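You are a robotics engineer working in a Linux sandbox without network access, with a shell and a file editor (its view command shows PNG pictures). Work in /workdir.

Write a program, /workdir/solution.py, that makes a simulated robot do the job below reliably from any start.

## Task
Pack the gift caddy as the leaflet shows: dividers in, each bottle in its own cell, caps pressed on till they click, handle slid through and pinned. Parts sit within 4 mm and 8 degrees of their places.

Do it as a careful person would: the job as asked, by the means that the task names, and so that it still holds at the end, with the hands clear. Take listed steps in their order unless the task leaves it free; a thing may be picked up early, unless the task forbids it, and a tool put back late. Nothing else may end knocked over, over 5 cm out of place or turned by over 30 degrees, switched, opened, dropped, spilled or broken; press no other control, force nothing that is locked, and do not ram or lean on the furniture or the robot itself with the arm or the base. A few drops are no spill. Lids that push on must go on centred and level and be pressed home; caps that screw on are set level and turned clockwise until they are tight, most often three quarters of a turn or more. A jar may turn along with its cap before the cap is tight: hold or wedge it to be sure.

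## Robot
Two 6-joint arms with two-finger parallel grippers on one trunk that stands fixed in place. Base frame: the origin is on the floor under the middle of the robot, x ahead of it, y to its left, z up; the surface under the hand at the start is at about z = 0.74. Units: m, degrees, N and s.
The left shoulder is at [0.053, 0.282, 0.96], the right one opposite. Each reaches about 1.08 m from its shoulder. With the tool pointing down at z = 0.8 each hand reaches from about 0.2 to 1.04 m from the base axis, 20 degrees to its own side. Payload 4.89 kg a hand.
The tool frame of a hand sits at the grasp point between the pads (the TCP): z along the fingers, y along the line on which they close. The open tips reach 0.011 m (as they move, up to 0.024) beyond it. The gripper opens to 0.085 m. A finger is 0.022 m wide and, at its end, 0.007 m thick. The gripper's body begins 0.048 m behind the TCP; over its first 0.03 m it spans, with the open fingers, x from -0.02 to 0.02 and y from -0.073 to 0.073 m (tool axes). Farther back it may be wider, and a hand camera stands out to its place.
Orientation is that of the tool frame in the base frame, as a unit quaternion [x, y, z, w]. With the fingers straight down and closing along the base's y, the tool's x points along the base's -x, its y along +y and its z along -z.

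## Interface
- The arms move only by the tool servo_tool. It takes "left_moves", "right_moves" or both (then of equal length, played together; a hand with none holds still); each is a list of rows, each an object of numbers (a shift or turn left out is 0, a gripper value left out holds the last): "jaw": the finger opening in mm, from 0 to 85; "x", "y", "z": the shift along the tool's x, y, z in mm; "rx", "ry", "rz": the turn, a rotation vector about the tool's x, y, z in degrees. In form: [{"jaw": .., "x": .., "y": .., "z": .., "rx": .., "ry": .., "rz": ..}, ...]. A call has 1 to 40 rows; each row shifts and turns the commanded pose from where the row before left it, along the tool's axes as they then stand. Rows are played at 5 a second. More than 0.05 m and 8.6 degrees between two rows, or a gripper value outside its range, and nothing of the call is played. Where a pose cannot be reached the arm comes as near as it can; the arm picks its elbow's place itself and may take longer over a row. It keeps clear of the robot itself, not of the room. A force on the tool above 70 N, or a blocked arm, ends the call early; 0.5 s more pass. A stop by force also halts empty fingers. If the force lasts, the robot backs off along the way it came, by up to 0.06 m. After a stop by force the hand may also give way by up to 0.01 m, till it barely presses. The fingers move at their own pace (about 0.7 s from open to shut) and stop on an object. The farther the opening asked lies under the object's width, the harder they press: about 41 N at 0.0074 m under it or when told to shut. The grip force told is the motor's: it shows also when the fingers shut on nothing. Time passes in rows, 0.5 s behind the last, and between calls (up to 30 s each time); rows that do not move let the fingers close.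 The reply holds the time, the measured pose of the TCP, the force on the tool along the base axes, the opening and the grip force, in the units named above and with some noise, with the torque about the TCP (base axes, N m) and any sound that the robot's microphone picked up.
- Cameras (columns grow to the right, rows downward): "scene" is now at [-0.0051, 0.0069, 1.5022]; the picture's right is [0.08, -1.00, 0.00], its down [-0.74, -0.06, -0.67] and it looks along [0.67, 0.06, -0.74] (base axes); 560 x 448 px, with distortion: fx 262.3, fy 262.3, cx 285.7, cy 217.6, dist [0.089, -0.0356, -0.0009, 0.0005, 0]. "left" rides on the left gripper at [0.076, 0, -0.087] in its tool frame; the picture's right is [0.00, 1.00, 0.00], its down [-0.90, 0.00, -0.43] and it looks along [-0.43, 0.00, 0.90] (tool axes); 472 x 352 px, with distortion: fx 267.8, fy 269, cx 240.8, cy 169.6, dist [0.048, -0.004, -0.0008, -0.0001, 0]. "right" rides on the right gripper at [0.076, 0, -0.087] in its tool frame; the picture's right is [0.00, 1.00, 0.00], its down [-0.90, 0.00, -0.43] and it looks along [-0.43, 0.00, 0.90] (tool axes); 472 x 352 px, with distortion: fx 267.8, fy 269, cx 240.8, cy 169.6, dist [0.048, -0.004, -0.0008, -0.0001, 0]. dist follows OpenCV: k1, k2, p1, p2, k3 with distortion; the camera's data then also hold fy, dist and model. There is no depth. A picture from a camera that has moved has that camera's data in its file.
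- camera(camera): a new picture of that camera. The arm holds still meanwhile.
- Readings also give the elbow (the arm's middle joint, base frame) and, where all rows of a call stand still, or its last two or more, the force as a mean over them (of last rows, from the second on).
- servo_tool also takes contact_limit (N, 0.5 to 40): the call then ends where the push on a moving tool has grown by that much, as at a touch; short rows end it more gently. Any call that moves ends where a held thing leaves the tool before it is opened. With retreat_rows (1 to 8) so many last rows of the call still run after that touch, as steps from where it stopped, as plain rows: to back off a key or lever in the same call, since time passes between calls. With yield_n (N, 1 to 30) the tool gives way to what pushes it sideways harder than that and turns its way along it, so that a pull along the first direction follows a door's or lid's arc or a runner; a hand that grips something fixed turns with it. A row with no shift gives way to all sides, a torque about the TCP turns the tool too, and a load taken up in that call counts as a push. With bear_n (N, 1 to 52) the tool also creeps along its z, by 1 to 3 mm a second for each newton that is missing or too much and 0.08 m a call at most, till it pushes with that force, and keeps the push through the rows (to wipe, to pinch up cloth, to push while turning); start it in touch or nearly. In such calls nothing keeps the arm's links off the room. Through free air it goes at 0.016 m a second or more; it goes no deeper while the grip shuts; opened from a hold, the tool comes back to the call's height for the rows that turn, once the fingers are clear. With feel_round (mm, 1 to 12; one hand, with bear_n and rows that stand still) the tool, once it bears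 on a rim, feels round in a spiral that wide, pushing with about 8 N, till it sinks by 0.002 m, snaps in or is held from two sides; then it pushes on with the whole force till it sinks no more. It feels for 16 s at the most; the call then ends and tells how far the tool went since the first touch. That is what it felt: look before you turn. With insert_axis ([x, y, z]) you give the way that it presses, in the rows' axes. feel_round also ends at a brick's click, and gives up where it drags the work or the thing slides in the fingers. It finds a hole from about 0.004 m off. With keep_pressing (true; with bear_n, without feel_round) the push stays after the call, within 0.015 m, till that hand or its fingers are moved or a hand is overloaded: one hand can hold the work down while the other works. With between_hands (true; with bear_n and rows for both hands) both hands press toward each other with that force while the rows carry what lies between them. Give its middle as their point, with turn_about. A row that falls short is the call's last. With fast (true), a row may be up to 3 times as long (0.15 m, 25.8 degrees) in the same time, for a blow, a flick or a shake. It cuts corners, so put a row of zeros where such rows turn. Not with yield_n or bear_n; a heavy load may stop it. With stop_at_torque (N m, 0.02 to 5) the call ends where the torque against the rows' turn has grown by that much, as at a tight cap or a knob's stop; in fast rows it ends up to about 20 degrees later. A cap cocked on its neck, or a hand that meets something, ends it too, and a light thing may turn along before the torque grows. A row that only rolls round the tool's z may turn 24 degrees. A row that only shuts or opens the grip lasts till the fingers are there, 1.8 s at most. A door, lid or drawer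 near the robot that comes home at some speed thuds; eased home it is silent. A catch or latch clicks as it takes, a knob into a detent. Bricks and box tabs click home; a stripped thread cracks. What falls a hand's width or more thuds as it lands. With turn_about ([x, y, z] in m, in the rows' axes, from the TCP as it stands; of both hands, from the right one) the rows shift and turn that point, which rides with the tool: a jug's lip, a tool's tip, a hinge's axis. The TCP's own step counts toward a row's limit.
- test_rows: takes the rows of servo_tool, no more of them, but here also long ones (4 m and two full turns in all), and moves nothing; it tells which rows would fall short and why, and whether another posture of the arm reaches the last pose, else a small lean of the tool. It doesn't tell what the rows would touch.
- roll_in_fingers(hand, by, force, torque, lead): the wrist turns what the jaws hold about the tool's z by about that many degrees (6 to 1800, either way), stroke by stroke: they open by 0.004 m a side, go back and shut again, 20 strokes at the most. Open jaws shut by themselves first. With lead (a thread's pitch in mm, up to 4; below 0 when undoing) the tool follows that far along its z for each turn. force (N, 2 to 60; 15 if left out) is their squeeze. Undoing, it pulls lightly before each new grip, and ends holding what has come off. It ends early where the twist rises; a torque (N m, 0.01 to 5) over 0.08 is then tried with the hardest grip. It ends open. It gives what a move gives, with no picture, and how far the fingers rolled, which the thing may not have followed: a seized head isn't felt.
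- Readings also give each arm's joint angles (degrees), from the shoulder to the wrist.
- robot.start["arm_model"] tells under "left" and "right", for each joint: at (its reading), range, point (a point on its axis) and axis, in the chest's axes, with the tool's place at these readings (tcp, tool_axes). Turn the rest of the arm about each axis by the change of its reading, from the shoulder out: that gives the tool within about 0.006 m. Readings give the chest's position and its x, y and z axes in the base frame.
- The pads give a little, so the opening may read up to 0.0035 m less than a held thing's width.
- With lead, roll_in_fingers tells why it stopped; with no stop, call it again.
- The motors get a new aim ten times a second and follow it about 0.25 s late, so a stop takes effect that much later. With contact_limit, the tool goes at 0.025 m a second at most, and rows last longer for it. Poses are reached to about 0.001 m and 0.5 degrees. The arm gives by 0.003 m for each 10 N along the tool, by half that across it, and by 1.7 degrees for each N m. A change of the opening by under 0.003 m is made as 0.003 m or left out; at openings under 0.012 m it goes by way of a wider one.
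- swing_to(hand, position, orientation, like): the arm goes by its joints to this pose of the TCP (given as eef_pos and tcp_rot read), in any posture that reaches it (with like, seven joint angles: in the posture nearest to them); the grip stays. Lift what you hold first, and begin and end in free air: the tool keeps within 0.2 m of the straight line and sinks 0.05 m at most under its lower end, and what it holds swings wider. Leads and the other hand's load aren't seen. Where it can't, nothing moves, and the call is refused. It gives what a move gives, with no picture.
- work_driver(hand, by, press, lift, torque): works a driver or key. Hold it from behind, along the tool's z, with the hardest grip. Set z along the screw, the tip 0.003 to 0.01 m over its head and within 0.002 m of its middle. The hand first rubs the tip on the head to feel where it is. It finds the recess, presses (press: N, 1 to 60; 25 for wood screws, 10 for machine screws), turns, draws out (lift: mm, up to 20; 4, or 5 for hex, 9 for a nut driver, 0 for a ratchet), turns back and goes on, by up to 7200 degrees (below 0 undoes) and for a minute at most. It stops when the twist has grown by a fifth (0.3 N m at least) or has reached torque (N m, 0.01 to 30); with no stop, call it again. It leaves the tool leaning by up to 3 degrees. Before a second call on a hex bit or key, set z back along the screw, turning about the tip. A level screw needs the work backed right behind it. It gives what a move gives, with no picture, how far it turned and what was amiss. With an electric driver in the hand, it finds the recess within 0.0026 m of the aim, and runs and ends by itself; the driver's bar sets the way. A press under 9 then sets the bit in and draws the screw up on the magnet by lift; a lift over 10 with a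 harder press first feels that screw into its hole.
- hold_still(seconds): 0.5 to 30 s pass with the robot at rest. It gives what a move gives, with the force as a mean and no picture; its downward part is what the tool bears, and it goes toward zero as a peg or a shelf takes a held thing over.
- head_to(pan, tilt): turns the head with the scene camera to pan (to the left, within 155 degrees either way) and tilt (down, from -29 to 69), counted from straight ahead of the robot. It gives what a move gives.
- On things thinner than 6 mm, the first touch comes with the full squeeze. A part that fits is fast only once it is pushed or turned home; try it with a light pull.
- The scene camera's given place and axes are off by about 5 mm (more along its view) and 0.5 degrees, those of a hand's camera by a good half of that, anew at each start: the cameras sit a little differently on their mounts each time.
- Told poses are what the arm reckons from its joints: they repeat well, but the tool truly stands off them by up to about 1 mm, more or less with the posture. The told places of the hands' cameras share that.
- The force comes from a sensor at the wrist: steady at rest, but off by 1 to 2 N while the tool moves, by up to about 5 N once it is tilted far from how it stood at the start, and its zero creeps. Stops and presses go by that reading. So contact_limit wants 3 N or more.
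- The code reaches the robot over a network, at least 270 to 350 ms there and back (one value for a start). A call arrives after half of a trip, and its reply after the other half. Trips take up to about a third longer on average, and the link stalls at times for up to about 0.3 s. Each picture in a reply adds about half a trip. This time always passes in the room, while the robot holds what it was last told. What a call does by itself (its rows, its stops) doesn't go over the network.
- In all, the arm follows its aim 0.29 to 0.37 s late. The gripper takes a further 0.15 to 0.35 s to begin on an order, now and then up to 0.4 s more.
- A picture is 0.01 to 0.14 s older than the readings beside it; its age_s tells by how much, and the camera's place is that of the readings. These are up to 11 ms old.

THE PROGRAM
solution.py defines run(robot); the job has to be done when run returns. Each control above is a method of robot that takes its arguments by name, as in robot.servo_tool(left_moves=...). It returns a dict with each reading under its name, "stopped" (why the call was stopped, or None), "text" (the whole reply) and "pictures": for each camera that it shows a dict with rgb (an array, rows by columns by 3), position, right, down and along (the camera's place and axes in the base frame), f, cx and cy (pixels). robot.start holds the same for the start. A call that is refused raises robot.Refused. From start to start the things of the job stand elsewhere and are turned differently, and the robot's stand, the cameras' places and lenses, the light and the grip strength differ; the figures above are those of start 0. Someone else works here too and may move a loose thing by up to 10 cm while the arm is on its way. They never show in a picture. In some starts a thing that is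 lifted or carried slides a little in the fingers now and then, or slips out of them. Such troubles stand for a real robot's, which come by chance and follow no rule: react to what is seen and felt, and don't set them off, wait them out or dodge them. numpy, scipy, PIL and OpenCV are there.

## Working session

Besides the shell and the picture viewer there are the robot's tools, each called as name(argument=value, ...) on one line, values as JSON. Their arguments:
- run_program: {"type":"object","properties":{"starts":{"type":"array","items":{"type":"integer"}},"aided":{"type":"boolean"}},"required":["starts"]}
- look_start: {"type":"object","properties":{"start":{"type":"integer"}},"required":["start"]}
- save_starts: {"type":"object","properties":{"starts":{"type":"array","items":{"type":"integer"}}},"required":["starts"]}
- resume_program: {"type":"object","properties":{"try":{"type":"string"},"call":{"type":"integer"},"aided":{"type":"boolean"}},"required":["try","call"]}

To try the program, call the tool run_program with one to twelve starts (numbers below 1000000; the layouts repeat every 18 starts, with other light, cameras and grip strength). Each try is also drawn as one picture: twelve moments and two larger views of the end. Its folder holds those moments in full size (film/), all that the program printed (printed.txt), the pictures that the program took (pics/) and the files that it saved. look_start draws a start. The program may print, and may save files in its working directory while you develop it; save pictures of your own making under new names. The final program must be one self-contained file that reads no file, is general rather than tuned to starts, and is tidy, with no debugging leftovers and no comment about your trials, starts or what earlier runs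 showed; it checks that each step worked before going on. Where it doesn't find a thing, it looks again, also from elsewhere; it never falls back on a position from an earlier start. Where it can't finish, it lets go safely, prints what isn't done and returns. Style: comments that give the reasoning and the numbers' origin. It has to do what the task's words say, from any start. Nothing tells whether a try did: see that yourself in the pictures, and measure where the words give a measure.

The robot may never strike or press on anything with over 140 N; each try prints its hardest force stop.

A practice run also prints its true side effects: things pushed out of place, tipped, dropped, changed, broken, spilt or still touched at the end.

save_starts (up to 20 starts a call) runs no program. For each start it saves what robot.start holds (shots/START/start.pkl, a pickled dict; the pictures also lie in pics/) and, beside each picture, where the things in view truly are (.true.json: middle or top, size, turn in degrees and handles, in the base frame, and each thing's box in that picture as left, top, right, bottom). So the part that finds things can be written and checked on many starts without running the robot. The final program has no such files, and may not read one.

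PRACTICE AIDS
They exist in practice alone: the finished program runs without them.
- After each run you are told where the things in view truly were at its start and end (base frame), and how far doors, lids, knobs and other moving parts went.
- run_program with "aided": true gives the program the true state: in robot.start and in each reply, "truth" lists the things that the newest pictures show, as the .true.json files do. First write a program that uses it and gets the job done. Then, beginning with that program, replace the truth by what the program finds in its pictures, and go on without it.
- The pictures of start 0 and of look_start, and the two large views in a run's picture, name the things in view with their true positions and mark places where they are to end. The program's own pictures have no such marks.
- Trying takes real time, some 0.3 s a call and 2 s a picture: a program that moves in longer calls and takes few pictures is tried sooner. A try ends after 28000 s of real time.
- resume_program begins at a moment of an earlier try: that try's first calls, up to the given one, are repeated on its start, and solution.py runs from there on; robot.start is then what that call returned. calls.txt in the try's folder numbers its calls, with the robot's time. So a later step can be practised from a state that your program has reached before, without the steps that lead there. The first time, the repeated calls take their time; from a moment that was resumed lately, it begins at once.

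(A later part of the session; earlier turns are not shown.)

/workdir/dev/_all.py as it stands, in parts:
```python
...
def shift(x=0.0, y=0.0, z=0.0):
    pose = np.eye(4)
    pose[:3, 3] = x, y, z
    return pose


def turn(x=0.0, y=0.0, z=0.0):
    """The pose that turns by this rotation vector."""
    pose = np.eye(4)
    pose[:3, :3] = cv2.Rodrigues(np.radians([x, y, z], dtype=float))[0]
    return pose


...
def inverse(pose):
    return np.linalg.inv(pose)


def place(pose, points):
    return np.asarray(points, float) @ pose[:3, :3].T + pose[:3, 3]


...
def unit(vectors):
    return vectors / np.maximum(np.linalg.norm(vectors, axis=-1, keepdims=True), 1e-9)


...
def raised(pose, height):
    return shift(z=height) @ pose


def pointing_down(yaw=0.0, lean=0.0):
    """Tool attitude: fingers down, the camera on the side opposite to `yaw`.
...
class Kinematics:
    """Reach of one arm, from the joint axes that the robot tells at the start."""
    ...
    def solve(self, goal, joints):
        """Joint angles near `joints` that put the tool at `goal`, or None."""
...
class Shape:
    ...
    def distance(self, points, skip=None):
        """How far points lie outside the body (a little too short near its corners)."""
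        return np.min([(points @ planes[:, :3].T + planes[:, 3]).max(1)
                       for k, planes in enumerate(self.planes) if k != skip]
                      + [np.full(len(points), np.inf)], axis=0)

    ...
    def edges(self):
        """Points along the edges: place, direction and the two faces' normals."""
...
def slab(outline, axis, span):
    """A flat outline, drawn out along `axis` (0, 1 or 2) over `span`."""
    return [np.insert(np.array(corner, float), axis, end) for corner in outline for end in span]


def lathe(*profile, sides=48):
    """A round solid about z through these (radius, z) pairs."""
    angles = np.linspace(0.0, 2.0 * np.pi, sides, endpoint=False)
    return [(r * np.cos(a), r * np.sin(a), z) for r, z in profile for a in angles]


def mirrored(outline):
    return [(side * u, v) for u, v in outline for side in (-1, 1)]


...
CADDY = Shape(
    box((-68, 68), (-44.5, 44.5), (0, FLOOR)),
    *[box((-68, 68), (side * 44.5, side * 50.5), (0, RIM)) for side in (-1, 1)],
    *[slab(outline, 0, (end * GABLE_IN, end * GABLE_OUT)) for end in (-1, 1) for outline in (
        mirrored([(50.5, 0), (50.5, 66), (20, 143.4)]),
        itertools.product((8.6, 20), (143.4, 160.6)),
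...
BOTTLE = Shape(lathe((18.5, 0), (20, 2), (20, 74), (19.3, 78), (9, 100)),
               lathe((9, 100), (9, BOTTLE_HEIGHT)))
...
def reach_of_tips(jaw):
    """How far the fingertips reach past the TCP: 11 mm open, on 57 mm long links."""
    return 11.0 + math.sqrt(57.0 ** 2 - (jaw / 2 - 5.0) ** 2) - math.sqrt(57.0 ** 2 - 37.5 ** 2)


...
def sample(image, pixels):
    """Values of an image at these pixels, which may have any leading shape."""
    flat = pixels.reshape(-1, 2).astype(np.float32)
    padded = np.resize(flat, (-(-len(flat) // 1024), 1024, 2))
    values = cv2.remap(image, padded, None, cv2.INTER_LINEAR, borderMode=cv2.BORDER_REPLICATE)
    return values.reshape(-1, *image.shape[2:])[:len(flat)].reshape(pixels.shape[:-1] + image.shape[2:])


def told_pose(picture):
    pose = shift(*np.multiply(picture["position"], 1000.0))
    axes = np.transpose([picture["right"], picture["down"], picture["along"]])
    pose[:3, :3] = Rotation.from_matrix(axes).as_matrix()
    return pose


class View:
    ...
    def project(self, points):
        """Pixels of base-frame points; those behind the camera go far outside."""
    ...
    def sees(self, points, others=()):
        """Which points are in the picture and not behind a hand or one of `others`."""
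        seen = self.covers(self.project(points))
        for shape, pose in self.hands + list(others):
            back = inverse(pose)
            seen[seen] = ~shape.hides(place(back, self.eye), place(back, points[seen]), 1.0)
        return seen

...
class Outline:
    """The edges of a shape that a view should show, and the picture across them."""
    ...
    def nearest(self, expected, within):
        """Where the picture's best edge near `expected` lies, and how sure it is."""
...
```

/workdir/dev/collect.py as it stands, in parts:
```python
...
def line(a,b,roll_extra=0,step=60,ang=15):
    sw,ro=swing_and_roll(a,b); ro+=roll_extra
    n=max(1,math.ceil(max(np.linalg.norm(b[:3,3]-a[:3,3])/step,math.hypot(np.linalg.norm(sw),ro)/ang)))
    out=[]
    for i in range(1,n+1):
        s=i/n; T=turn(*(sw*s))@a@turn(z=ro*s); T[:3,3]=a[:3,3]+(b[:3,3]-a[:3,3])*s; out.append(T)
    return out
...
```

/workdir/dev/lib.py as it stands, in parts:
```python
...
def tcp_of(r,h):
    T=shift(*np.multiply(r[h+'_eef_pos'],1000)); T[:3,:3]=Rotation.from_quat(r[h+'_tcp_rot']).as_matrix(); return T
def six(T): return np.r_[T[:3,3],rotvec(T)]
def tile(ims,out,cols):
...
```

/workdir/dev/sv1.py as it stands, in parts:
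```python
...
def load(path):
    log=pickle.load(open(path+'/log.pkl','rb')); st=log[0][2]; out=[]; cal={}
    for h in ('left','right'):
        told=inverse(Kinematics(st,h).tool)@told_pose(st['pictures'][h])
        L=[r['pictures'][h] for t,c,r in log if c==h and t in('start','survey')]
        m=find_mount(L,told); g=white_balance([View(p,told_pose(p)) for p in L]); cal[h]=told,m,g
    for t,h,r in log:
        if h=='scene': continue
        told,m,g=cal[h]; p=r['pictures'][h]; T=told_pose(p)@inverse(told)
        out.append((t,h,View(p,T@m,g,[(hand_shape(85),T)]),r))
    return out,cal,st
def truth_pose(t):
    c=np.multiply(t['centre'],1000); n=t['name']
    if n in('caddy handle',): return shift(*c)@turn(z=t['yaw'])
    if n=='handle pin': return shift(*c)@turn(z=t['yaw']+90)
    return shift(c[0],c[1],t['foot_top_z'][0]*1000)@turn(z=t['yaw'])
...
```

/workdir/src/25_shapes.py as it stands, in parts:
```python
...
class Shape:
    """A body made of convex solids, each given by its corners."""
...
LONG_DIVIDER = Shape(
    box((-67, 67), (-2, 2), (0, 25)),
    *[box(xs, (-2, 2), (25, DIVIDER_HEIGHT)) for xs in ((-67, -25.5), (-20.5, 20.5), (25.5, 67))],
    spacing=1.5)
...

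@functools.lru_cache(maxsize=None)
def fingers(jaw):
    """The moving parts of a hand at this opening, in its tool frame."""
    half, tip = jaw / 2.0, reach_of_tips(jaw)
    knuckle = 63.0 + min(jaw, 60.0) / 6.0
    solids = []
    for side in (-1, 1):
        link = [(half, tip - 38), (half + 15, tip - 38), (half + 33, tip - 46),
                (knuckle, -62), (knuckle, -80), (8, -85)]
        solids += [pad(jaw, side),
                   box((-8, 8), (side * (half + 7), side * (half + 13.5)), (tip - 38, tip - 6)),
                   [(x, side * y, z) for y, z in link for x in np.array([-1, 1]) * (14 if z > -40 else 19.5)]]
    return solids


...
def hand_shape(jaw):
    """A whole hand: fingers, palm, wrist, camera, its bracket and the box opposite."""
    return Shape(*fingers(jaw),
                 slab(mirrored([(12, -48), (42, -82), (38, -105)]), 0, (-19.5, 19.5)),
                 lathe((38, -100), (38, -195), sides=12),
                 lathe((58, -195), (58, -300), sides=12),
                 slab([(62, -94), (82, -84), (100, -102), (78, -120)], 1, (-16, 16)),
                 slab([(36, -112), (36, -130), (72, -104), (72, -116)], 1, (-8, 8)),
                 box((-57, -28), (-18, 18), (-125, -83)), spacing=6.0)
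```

```bash
cd /workdir && python3 - <<'E'
import re
s=open('src/25_shapes.py').read()
s=s.replace('''@functools.lru_cache(maxsize=None)
def fingers(jaw):''','''@functools.lru_cache(maxsize=None)
def finger_shape(jaw):''').replace("    return solids\n","    return Shape(*solids, spacing=6.0)\n").replace("Shape(*fingers(jaw),","Shape(*finger_shape(jaw).solids,")
open('src/25_shapes.py','w').write(s)
s=open('dev/sv1.py').read().replace("hand_shape(85)","finger_shape(85)")
open('dev/sv1.py','w').write(s)
E
cat > dev/rk.py <<'E'
from sv1 import *
ims=[]
for s in (0,1,5,7):
    L,cal,st=load(f'runs/006_start{s}')
    T=truth_pose([t for t in st['truth'] if t['name']=='long divider'][0])
    V=[v for t,h,v,r in L if h=='left' and t in('long divider','short divider','survey','start','handle pin')]
    f=Fit(LONG_DIVIDER,T,V,(4,4,2,0,0,3)); print(s,f.share,f.count,six(inverse(T)@f.pose))
    D=f.pose
    # rectified view of rack top plane from the nearest survey views
    for v in sorted([v for t,h,v,r in L if h=='left' and t in('survey','start')],key=lambda v:np.linalg.norm(v.eye[:2]-T[:2,3]))[:2]:
        g=np.stack(np.meshgrid(np.arange(-120,120,.5),np.arange(50,-120,-.5)),-1)
        pts=place(D,np.dstack([g,np.full(g.shape[:2],12.)]))
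        im=Image.fromarray(sample(v.rgb,v.project(pts))); d=ImageDraw.Draw(im)
        for x in range(-120,121,20): d.line([(x+120)*2,0,(x+120)*2,6],fill='red'); d.text(((x+120)*2,6),str(x),fill='red')
        for y in range(40,-121,-20): d.line([0,(50-y)*2,6,(50-y)*2],fill='red'); d.text((8,(50-y)*2-5),str(y),fill='red')
        ims.append(im)
tile(ims[:6],'pics/a.png',3)
E
python3 dev/rk.py
```

```text
0 0.7731208867336335 2232 [ 0.6   0.31  0.8   0.    0.   -0.38]
1 0.5971490548497056 1927 [ 0.72 -0.59 -0.22  0.    0.   -0.18]
5 0.7700976709241172 2050 [0.06 0.63 0.1  0.   0.   0.26]
7 0.7154109589041096 2089 [-0.49  0.08  0.85  0.    0.    0.22]
```

View /workdir/pics/a.png

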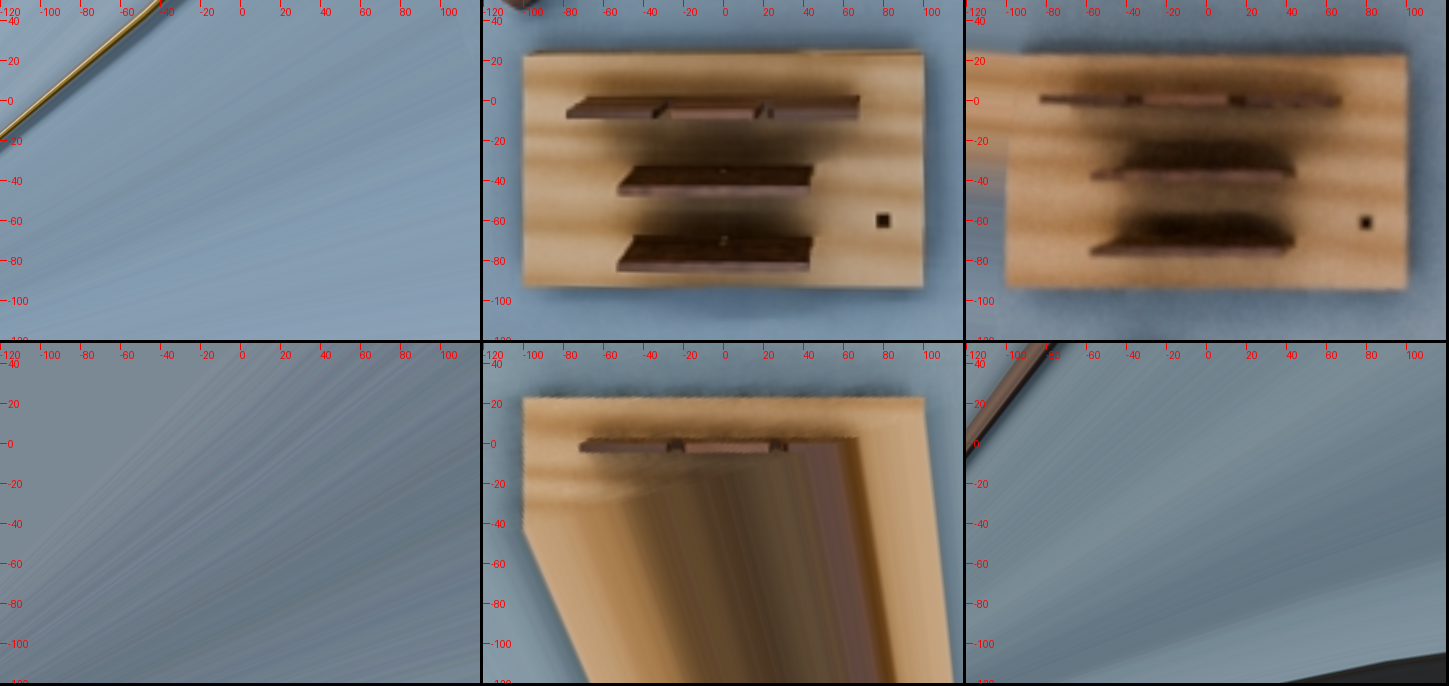

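```bash
cd /workdir && cat > dev/dims.py <<'E'
from sv1 import *
def residual_fit(build,p0,cases,slack,iters=2,step=0.3):
    """joint least squares of shape parameters; cases=[(pose,views,others)]"""
    p=dict(p0); names=list(p); poses=[c[0] for c in cases]
    for it in range(iters):
        sh=build(**p); alt=[build(**dict(p,**{n:p[n]+step})) for n in names]
        A=np.zeros((len(names),)*2); b=np.zeros(len(names)); sharel=[]; rms=[]
        for i,(P,V,O) in enumerate(cases):
            f=Fit(sh,poses[i],V,slack,O); poses[i]=f.pose; sharel.append(f.share)
            if f.count<20: continue
            J=[];R=[];W=[]
            for v in V:
                o=Outline(sh,f.pose,v,O,5.0)
                if not len(o.points): continue
                found,sure=o.nearest(np.zeros(len(o.points)),1.2)
                cols=[]
                for a in alt:
                    # displacement of each edge point: nearest edge of same direction in altered shape
                    E=a.edges; idx=np.array([np.argmin(((sh.edges[:,0]-q)**2).sum(1)) for q in o.points]); e=sh.edges[idx]
                    same=(np.abs(e[:,1]@E[:,1].T)>0.995)&(np.abs((e[:,2]+e[:,3])@(E[:,2]+E[:,3]).T-((e[:,2]+e[:,3])**2).sum(1)[:,None])<0.05)
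                    d=np.linalg.norm(o.points[:,None]-E[None,:,0],axis=2)+100*~same
                    q=E[d.argmin(1),0]
                    cols.append(np.where(d.min(1)<4,((v.project(place(f.pose,q))-o.pixels)*o.normal).sum(1)/step,0))
                J.append(np.c_[np.transpose(cols),o.slopes[:,np.array(slack)>0]]); R.append(found); W.append(sure*np.maximum(1-(found/2.4)**2,0)**2)
            J=np.concatenate(J);R=np.concatenate(R);W=np.concatenate(W); N=J.T@(W[:,None]*J); g=J.T@(W*R); k=len(names)
            X=np.linalg.solve(N[k:,k:]+1e-3*np.eye(len(N)-k),np.c_[N[k:,:k],g[k:]])
            A+=N[:k,:k]-N[:k,k:]@X[:,:k]; b+=g[:k]-N[:k,k:]@X[:,k]; rms.append(np.sqrt((W*R*R).sum()/W.sum()))
        d=np.linalg.solve(A+np.eye(len(names)),b)
        for n,x in zip(names,d): p[n]+=x
        print({n:round(float(x),2) for n,x in p.items()},'share',np.round(sharel,2),'rms',np.round(np.mean(rms),2))
    return p,poses
if __name__=='__main__':
    D={s:load(f'runs/006_start{s}') for s in (0,1,3,5,7,11)}
    def cases(name,tags,off=np.eye(4),n=5):
        out=[]
        for s,(L,cal,st) in D.items():
            T=truth_pose([t for t in st['truth'] if name in t['name']][0])@off
            for hand in ('left','right'):
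                V=[v for t,h,v,r in L if h==hand and v.sees(T[None,:3,3])[0]]
                V=sorted(V,key=lambda v:np.linalg.norm(v.eye-T[:3,3]))[:n]
                if len(V)>=3 and np.linalg.norm(V[0].eye-T[:3,3])<tags: out.append((T,V,[])); break
        return out
    residual_fit(lambda l,w,h:Shape(box((-l,l),(-w,w),(0,h)),spacing=4),dict(l=100,w=58,h=18),cases('long divider',400,shift(0,-35,-6)),(3,3,0,0,0,2),3)
    residual_fit(lambda l,t,h,a,b,m:Shape(box((-l,l),(-t,t),(0,m)),*[box(xs,(-t,t),(m,h)) for xs in((-l,-b),(-a,a),(b,l))],spacing=2),dict(l=67,t=2,h=50,a=20.5,b=25.5,m=25),[(T,V,[(Shape(box((-100,100),(-93,23),(-6,12))),T)]) for T,V,_ in cases('long divider',400)],(3,3,0,0,0,2))
    residual_fit(lambda r,h:Shape(lathe((r,0),(r,h)),spacing=1.5),dict(r=12.5,h=20),cases('gift cap',340),(3,3,0,0,0,0))
    residual_fit(lambda a,b,w,t,c,e,g:Shape(box((a,b),(-w,w),(-t,t)),box((b,c),(-t,t),(-t,t))+box((e,),(-g,g),(-g,g)),spacing=2),dict(a=-100,b=-77,w=16,t=8,c=92,e=100,g=4.5),cases('caddy handle',340),(3,3,0,0,0,2))
    residual_fit(lambda r,z1,z2,n,h:Shape(lathe((r-1.5,0),(r,2),(r,z1),(r-.7,z1+4),(n,z2),sides=24),lathe((n,z2),(n,h),sides=24),spacing=3),dict(r=20,z1=74,z2=100,n=9,h=124),cases('white',340)+cases('blue',340),(3,3,0,0,0,0))
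    def cad(w,wi,rim,gi,go,sh,nz,nw,top,hw,h0,h1):
        return Shape(box((-gi,gi),(-wi,wi),(0,FLOOR)),*[box((-gi,gi),(s*wi,s*w),(0,rim)) for s in(-1,1)],
          *[slab(o,0,(e*gi,e*go)) for e in(-1,1) for o in(mirrored([(w,0),(w,sh),(nw,h0)]),itertools.product((hw,nw),(h0,h1)),itertools.product((-hw,-nw),(h0,h1)),mirrored([(nw,h1),(nw,top-8),(nw-2.5,top-3),(12,top)]))],spacing=4)
    residual_fit(cad,dict(w=50.5,wi=44.5,rim=58,gi=68,go=78,sh=66,nz=0,nw=20,top=170,hw=8.6,h0=143.4,h1=160.6),cases('gift caddy',400,n=6),(3,3,0,0,0,2))
E
time python3 dev/dims.py
```

```text
{'l': 99.88, 'w': 57.82, 'h': 19.48} share [0.92 0.88 0.8  0.9  0.99 0.94] rms 0.46
{'l': 99.86, 'w': 57.8, 'h': 19.64} share [0.96 0.95 0.89 0.94 1.   0.97] rms 0.3
{'l': 99.85, 'w': 57.79, 'h': 19.66} share [0.96 0.95 0.89 0.94 1.   0.98] rms 0.3
{'l': 67.46, 't': 2.08, 'h': 49.58, 'a': 20.58, 'b': 25.7, 'm': 24.88} share [0.83 0.74 0.77 0.87 0.82 0.89] rms 0.47
{'l': 67.56, 't': 2.09, 'h': 49.47, 'a': 20.61, 'b': 25.76, 'm': 24.85} share [0.85 0.73 0.78 0.87 0.82 0.88] rms 0.45
{'r': 12.3, 'h': 19.61} share [0.91 0.84 0.84 0.89 0.94 0.81] rms 0.41
{'r': 12.28, 'h': 19.58} share [0.92 0.84 0.86 0.92 0.95 0.84] rms 0.38
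{'a': -100.14, 'b': -77.01, 'w': 15.84, 't': 7.99, 'c': 92.55, 'e': 99.61, 'g': 5.0} share [0.94 0.97 0.95 0.96 0.93 0.96] rms 0.36
{'a': -100.16, 'b': -76.99, 'w': 15.8, 't': 7.99, 'c': 92.62, 'e': 99.51, 'g': 5.11} share [0.94 0.97 0.96 0.95 0.93 0.96] rms 0.35
{'r': 19.84, 'z1': 74.62, 'z2': 99.68, 'n': 8.77, 'h': 123.6} share [0.79 0.84 0.81 0.83 0.47 0.64 0.72 0.38 0.51] rms 0.61
{'r': 19.74, 'z1': 74.86, 'z2': 99.83, 'n': 8.62, 'h': 123.44} share [0.81 0.83 0.83 0.85 0.47 0.67 0.72 0.42 0.55] rms 0.6
{'w': 50.29, 'wi': 44.65, 'rim': 57.65, 'gi': 67.77, 'go': 77.79, 'sh': 66.34, 'nz': 0.0, 'nw': 19.99, 'top': 169.65, 'hw': 8.51, 'h0': 143.44, 'h1': 160.34} share [0.95 0.9  0.93 0.93 0.95] rms 0.42
{'w': 50.27, 'wi': 44.66, 'rim': 57.62, 'gi': 67.74, 'go': 77.76, 'sh': 66.38, 'nz': 0.0, 'nw': 19.99, 'top': 169.58, 'hw': 8.51, 'h0': 143.44, 'h1': 160.29} share [0.96 0.93 0.95 0.94 0.95] rms 0.37
real	1m10.040s
user	1m49.123s
sys	0m2.347s
```

```bash
cd /workdir && cat > dev/tm.py <<'E'
from sv1 import *
for s in (0,1,3):
    log=pickle.load(open(f'runs/006_start{s}/log.pkl','rb')); st=log[0][2]
    for h in ('left','right'):
        K=Kinematics(st,h)
        print(s,h,'kin',six(inverse(K.tool)@told_pose(st['pictures'][h])), 'tool-vs-eef',six(inverse(K.tool)@tcp_of(st,h)))
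        M=np.array([six(inverse(tcp_of(r,h))@told_pose(r['pictures'][h])) for t,c,r in log if c==h])
        print('    ',np.median(M,0),M.std(0))
print({k:v for k,v in st['pictures']['left'].items() if k!='rgb'})
print(K.points,K.axes,K.zero,K.low,K.high,six(K.tool))
r=log[5][2]; print(r['text'][:1200]); print([k for k in r])
E
python3 dev/tm.py
cat > dev/col2.py <<'E'
from sv1 import *
for s in (0,1,3,5,7,11):
    L,cal,st=load(f'runs/006_start{s}'); V=[v for t,h,v,r in L if t in('start','survey')]
    B=[(t['name'],truth_pose(t)) for t in st['truth'] if 'mini' in t['name']]
    C=truth_pose([t for t in st['truth'] if 'gift caddy'==t['name']][0])
    out=[]
    for n,T in sorted(B,key=lambda b:b[0]):
        pts=np.array(lathe(*[(20,z) for z in range(18,64,5)],sides=36)); nor=unit(pts*(1,1,0)); P=place(T,pts); cols=[]
        for v in V:
            ok=((unit(v.eye-P)*nor).sum(1)>0.35)&v.sees(P,[(BOTTLE,U) for m,U in B if m!=n]+[(CADDY,C)])
            if ok.any(): cols.append(sample(v.colour,v.project(P[ok])))
        c=np.concatenate(cols); out.append(f"{n[:3]} {len(c)} {np.median(c,0).astype(int)}")
    print(s,' | '.join(out))
    o=[]
    for side in (-1,1):
        P=place(C,box(range(-40,41,4),(side*50.5,),range(16,46,4))); cols=[np.zeros((0,3))]
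        for v in V:
            ok=((unit(v.eye-P)@C[:3,1]*side)>0.2)&v.sees(P,[(BOTTLE,U) for m,U in B])
            if ok.any(): cols.append(sample(v.colour,v.project(P[ok])))
        c=np.concatenate(cols); o.append((len(c),np.median(c,0).astype(int) if len(c) else None))
    print('   label',o)
E
python3 dev/col2.py
```

```text
0 left kin [ 77.07  -0.6  -88.02 -19.99 -19.95  88.38] tool-vs-eef [-0.   -0.   -0.1  -0.02  0.02  0.02]
     [ 76.98  -0.55 -87.98 -20.   -20.    88.36] [0.18 0.19 0.25 0.05 0.04 0.04]
0 right kin [ 76.07  -0.03 -86.23 -20.   -19.94  88.38] tool-vs-eef [ 0.1  -0.4  -0.1   0.03  0.02  0.06]
     [ 76.     0.25 -86.2  -20.04 -19.98  88.4 ] [0.14 0.31 0.15 0.07 0.05 0.06]
1 left kin [ 76.94  -0.57 -88.15 -19.98 -19.93  88.41] tool-vs-eef [-0.02  0.11  0.1  -0.05 -0.04  0.07]
     [ 77.15  -0.36 -88.07 -20.   -20.04  88.38] [0.14 0.19 0.18 0.06 0.06 0.03]
1 right kin [ 76.    -0.06 -86.09 -19.99 -19.96  88.41] tool-vs-eef [-0.1  -0.07 -0.   -0.   -0.01  0.05]
     [ 75.94   0.2  -86.19 -20.02 -19.95  88.42] [0.18 0.18 0.26 0.06 0.07 0.09]
3 left kin [ 76.93  -0.53 -87.91 -19.98 -19.93  88.37] tool-vs-eef [ 0.12 -0.06  0.3  -0.06  0.05  0.04]
     [ 76.94  -0.46 -88.07 -19.97 -19.99  88.34] [0.12 0.23 0.17 0.05 0.1  0.05]
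3 right kin [ 75.61   0.55 -86.1  -19.98 -19.95  88.39] tool-vs-eef [-0.18  0.01  0.2  -0.05 -0.04  0.03]
     [ 76.     0.26 -86.13 -20.   -19.95  88.39] [0.19 0.16 0.22 0.08 0.04 0.06]
{'position': array([0.52, 0.31, 1.11]), 'right': array([-0.,  1.,  0.]), 'down': array([0.9 , 0.  , 0.43]), 'along': array([ 0.43,  0.  , -0.9 ]), 'f': 267.8, 'cx': 240.8, 'cy': 169.6, 'fy': 269.0, 'dist': array([ 0.05, -0.  , -0.  , -0.  ,  0.  ]), 'model': 'radial', 'age_s': 0.039}
[[  59.73 -420.02  960.2 ]
 [  37.89 -283.72  960.2 ]
 [  62.04 -412.52 1385.2 ]
 [ 441.26 -351.78 1306.6 ]
 [ 421.21 -226.37 1306.6 ]
 [ 520.12 -210.51 1206.8 ]] [[ 0.    0.    1.  ]
 [-0.16  0.99  0.  ]
 [-0.16  0.99  0.  ]
 [ 0.16 -0.99  0.  ]
 [-0.99 -0.16 -0.  ]
 [ 0.    0.   -1.  ]] [  9.12   0.47 101.09 101.64  89.95   9.3 ] [-170.  -95.    8.  -66.   15. -175.] [170. 112. 164. 273. 165. 175.] [ 520.22 -210.31 1064.7     0.31  179.93    0.11]
t: 5.2
left_eef_pos: [0.5998, 0.3303, 1.1004]
left_tcp_rot: [0.708, -0.706, 0.0, -0.003]
left_wrist_force: [-0.8, 0.3, 0.4]
left_wrist_torque: [-0.06, -0.11, -0.02]
left_grip_width: 0.0852
left_gripper_force: 0.1
left_joint angles: [-4.7, 5.4, 0.0, 90.6, 96.2, 90.2, 85.5]
left_elbow: [0.0999, 0.4162, 1.3828]
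right_eef_pos: [0.5997, -0.1793, 1.0998]
right_tcp_rot: [0.707, 0.707, -0.001, 0.0]
right_wrist_force: [0.0, -0.1, 0.0]
right_wrist_torque: [0.02, 0.0, 0.01]
right_grip_width: 0.0852
right_gripper_force: 0.1
right_joint angles: [10.9, 11.6, 0.0, 83.4, 94.9, 90.0, 100.9]
right_elbow: [0.1422, -0.3969, 1.376]
left joints allow a turn about the tool's z of: [260.0, -90.0]
right joints allow a turn about the tool's z of: [70.0, -270.0]
chest position: [-0.0001, -0.0, 0.9602]
chest axes: [[1.0, 0.0, 0.0], [0.0, 1.0, 0.0], [0.0, 0.0, 1.0]]
head pan, tilt: [13.8, 46.1]
['stopped', 'text', 't', 'left_eef_pos', 'left_tcp_rot', 'left_wrist_force', 'left_wrist_torque', 'left_grip_width', 'left_gripper_force', 'left_joint angles', 'left_elbow', 'right_eef_pos', 'right_tcp_rot', 'right_wrist_force', 'right_wrist_torque', 'right_grip_width', 'right_gripper_force', 'right_joint angles', 'right_elbow', "left joints allow a turn about the tool's z of", "right joints allow a turn about the tool's z of", 'chest position', 'chest axes', 'head pan, tilt', 'truth', 'pictures', 'cmd']
0 blu 96 [ 74  91 118] | gre 529 [ 62 101  76] | pur 375 [37 34 34] | red 206 [135  54  49] | whi 512 [149 153 156] | yel 727 [114  54  14]
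   label [(793, array([112,  56,  38])), (644, array([112,  80,  41]))]
1 blu 745 [ 64  90 132] | gre 578 [119 126 105] | pur 705 [101 106 119] | red 732 [167 108 112] | whi 673 [173 177 177] | yel 394 [141 124  66]
   label [(336, array([122,  52,  24])), (657, array([145, 109,  68]))]
3 blu 964 [29 26 24] | gre 224 [100 113  68] | pur 508 [74 71 79] | red 345 [141 110 116] | whi 1008 [170 166 165] | yel 640 [163 140  71]
   label [(622, array([115,  63,  42])), (0, None)]
5 blu 206 [27 30 36] | gre 770 [98 90 29] | pur 423 [61 56 75] | red 340 [142  80  84] | whi 509 [94 45 17] | yel 696 [150 139  76]
   label [(195, array([110,  48,  35])), (350, array([112,  82,  44]))]
7 blu 305 [62 72 74] | gre 684 [121 116  59] | pur 871 [ 80  73 104] | red 705 [137  81  77] | whi 436 [154 154 152] | yel 720 [125  58  13]
   label [(168, array([109,  58,  43])), (113, array([98, 72, 28]))]
11 blu 690 [29 37 38] | gre 785 [101  84  12] | pur 550 [32 30 33] | red 245 [104  46  48] | whi 368 [99 48 27] | yel 555 [154 129  50]
   label [(798, array([103,  47,  25])), (0, None)]
```

```bash
cd /workdir && cat > dev/col3.py <<'E'
from sv1 import *
ims=[]
prof=[(20,z) for z in np.arange(2,76,1.)]+[(20-11*k/24,76+k) for k in range(24)]+[(9,z) for z in range(100,124)]+[(r,124) for r in np.arange(9,0,-1.)]
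for s in (0,3,5,11):
    L,cal,st=load(f'runs/006_start{s}'); V=[v for t,h,v,r in L if t in('start','survey')]
    B=[(t['name'],truth_pose(t)) for t in st['truth'] if 'mini' in t['name']]
    C=truth_pose([t for t in st['truth'] if 'gift caddy'==t['name']][0])
    for n,T in sorted(B,key=lambda b:b[0]):
        pts=np.array(lathe(*prof,sides=120)); nor=unit(pts*(1,1,0)); nor[pts[:,2]>76,2]=.45; nor[pts[:,2]>100,2]=0; nor[pts[:,2]>=124]=(0,0,1); nor=unit(nor)
        P=place(T,pts); N=nor@T[:3,:3].T; best=np.zeros(len(P)); col=np.zeros((len(P),3))
        for v in V:
            q=(unit(v.eye-P)*N).sum(1)/np.linalg.norm(v.eye-P,axis=1)*v.sees(P,[(BOTTLE,U) for m,U in B if m!=n]+[(CADDY,C)])
            k=q>best; best[k]=q[k]; col[k]=sample(v.colour,v.project(P))[k]
        im=Image.fromarray(np.clip(col.reshape(len(prof),120,3)[::-1]*1.2,0,255).astype(np.uint8)).resize((216,200)); ImageDraw.Draw(im).text((2,2),f'{s} {n}',fill='white'); ims.append(im)
tile(ims,'pics/a.png',6)
E
python3 dev/col3.py
```

```text
(no output)
```

View /workdir/pics/a.png

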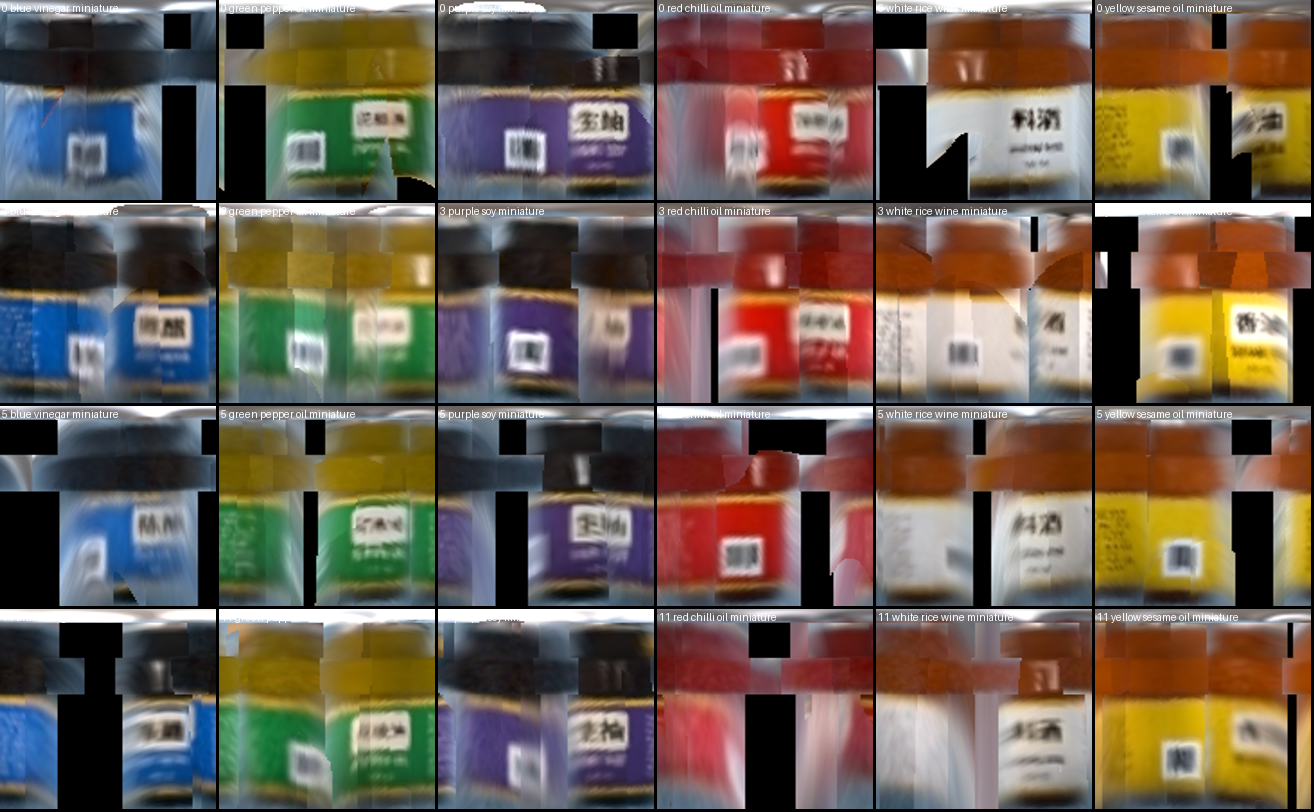

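```bash
cd /workdir && cat > dev/gr.py <<'E'
from lib import *
def grip(point,lean,width,bite,yaw=0): return shift(*point)@pointing_down(yaw,lean)@shift(z=bite-reach_of_tips(width))
cad=Shape(*CADDY.solids,spacing=1.5); pts=np.r_[cad.edges[:,0],CADDY.skin]
def clr(T,jaw,P=pts,up=(0,15,30,50,80)): return min(hand_shape(jaw).distance(place(inverse(raised(T,h)),P)).min() for h in up)
print('long: rows x0, cols lean',list(range(-20,41,5)))
for x0 in range(-45,46,10): print(x0,np.array([clr(shift(z=8)@grip((x0,0,50),l,4,12,180),12) for l in range(-20,41,5)]).round(0))
print('short (camera on +x of divider, lean toward.. ) cols lean',list(range(-50,51,10)))
for x0 in range(-35,36,10): print(x0,np.array([clr(shift(23,0,8)@turn(z=90)@grip((x0,0,50),l,4,12,180),12) for l in range(-50,51,10)]).round(0))
B=np.concatenate([place(shift(x,y,8),BOTTLE.skin) for x in(-46,0,46) for y in(-23.2,23.2) if (x,y)!=(46,23.2)])
print('bottle corner cell; rows yaw, cols lean',list(range(-20,41,10)))
for yaw in range(0,360,30): print(yaw,np.array([clr(shift(46,23.2,8)@grip((0,0,113),l,18,11,yaw),26,np.r_[pts,B]) for l in range(-20,41,10)]).round(0))
E
python3 dev/gr.py
```

```text
long: rows x0, cols lean [-20, -15, -10, -5, 0, 5, 10, 15, 20, 25, 30, 35, 40]
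-45 [-11.  -9. -10. -13.  -5.  -6. -14. -19. -19. -19. -18. -17. -16.]
-35 [-10. -11. -10. -13. -14.  -6.  -6. -13. -19. -19. -19. -18. -18.]
-25 [ -7. -10. -10.  -8. -14. -14.  -7.  -9. -12. -18. -19. -19. -19.]
-15 [ -7.  -7.  -8.  -9. -10. -14. -14.  -9. -14. -15. -17. -19. -19.]
-5 [ -7.  -7.  -5.  -7. -10.  -5. -14. -13. -14. -18. -21. -21. -20.]
5 [-14.  -6.  -2.  -1.  -7.  -5.  -5. -13. -13. -18. -22. -26. -26.]
15 [-14.  -9.  -5.   4.   1.  -4.  -2.  -6. -13. -14. -21. -28. -33.]
25 [-12.  -9.  -6.  -2.   5.  -0.   1.   3.  -5. -11. -14. -25. -33.]
35 [-19. -13.  -6.  -2.   1.   5.   4.   5.   2.  -5. -11. -17. -30.]
45 [-19. -19. -14.  -6.   1.   3.   7.   7.   8.   2.  -4.  -9. -22.]
short (camera on +x of divider, lean toward.. ) cols lean [-50, -40, -30, -20, -10, 0, 10, 20, 30, 40, 50]
-35 [-17. -17. -16. -18. -17. -11.  -5.  -2.  -3.  -3.  -3.]
-25 [-18. -18. -16. -18. -16. -17. -10.  -5.  -1.   2.   2.]
-15 [-14. -16. -17. -17. -16. -16. -16. -10.  -6.  -2.   0.]
-5 [ -9. -12. -15. -18. -18. -16. -18. -15. -11.  -7.  -4.]
5 [ -4.  -7. -11. -15. -18. -16. -18. -18. -15. -12.  -9.]
15 [  0.  -2.  -6. -10. -16. -16. -16. -17. -17. -16. -14.]
25 [  2.   2.  -1.  -5. -10. -17. -16. -18. -16. -18. -18.]
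35 [ -3.  -3.  -3.  -2.  -5. -11. -17. -18. -16. -17. -17.]
bottle corner cell; rows yaw, cols lean [-20, -10, 0, 10, 20, 30, 40]
0 [  9.  10.   6.  -3. -13. -17. -16.]
30 [ -2.  -7. -13. -16. -16. -14. -12.]
60 [-16. -16. -15. -16. -14.  -9.  -4.]
90 [-16. -16. -12.  -5.  -2.  -2.  -2.]
120 [-13.  -7.  -2.  -2.  -2.  -2.  -1.]
150 [-2.  2.  4.  3.  2.  2.  2.]
180 [-13.  -3.   6.  10.   9.   8.  -1.]
210 [-16. -16. -13.  -7.  -2.   0.   0.]
240 [-14. -16. -15. -16. -16. -14. -11.]
270 [ -2.  -5. -12. -16. -16. -17. -17.]
300 [ -2.  -2.  -2.  -7. -13. -13. -11.]
330 [  2.   3.   4.   2.  -2.  -9. -14.]
```

```bash
cd /workdir && cat > dev/gr2.py <<'E'
exec(open('/workdir/dev/gr.py').read().split("print('long")[0])
for bite in (12,8,4):
  print('short bite',bite,list(range(30,56,5)))
  for x0 in range(-34,-19,3): print(x0,np.array([clr(shift(23,0,8)@turn(z=90)@grip((x0,0,50),l,4,bite,180),10) for l in range(30,56,5)]).round(1))
T=shift(23,0,8)@turn(z=90)@grip((-25,0,50),40,4,8,180); H=hand_shape(10); q=place(inverse(T),pts); d=H.distance(q)
for i in np.argsort(d)[[0,10,30,60]]: print(d[i].round(1),pts[i],q[i])
for bite in (12,8):
  print('long bite',bite,list(range(5,26,4)))
  for x0 in range(35,56,5): print(x0,np.array([clr(shift(z=8)@grip((x0,0,50),l,4,bite,180),10) for l in range(5,26,4)]).round(1))
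E
python3 dev/gr2.py
```

```text
short bite 12 [30, 35, 40, 45, 50, 55]
-34 [-1.9 -2.4 -3.  -3.4 -3.4 -3.4]
-31 [ 0.7  0.1 -0.7 -1.5 -2.3 -3.3]
-28 [ 1.1  2.5  1.6  0.7 -0.4 -1.5]
-25 [-0.6  1.4  3.   2.8  1.5  0.2]
-22 [-2.  -0.3  1.4  2.9  3.5  1.9]
short bite 8 [30, 35, 40, 45, 50, 55]
-34 [-1.9 -2.4 -3.  -3.4 -3.4 -3.4]
-31 [ 0.7  0.1 -0.7 -1.5 -2.3 -3.3]
-28 [ 2.8  2.5  1.6  0.7 -0.4 -1.5]
-25 [1.1 3.2 3.9 2.8 1.5 0.2]
-22 [-0.4  1.5  3.4  4.9  3.5  1.9]
short bite 4 [30, 35, 40, 45, 50, 55]
-34 [-1.9 -2.4 -3.  -3.4 -3.4 -3.4]
-31 [ 0.7  0.1 -0.7 -1.5 -2.3 -3.3]
-28 [ 3.3  2.5  1.6  0.7 -0.4 -1.5]
-25 [2.8 4.9 3.9 2.8 1.5 0.2]
-22 [1.3 3.3 5.2 4.9 3.5 1.9]
3.9 [ 38.86 -44.5   58.  ] [-14.94  15.86   4.46]
3.9 [ 32.88 -44.5   58.  ] [-14.94   9.88   4.46]
4.9 [ 68.   -36.61 101.24] [ 18.9  45.  -23.6]
7.8 [ 49.32 -44.5   58.  ] [-14.94  26.32   4.46]
long bite 12 [5, 9, 13, 17, 21, 25]
35 [ 4.7  3.7  4.5  5.8  0.3 -5.2]
40 [ 3.9  5.2  5.6  6.7  4.2 -1.3]
45 [3.4 6.  6.8 7.5 8.4 2.4]
50 [3.  5.2 7.5 7.  6.5 6.2]
55 [-0.9  2.7  2.6  2.1  1.8  1.4]
long bite 8 [5, 9, 13, 17, 21, 25]
35 [ 7.   7.2  8.   8.8 -0.8 -6.1]
40 [ 7.9  8.8  9.2 10.2  3.7 -2.5]
45 [ 7.4 10.  10.4 11.1  8.4  1.7]
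50 [3.9 7.6 7.8 7.8 7.7 5. ]
55 [-0.7  2.7  2.9  3.   3.1  3.1]
```

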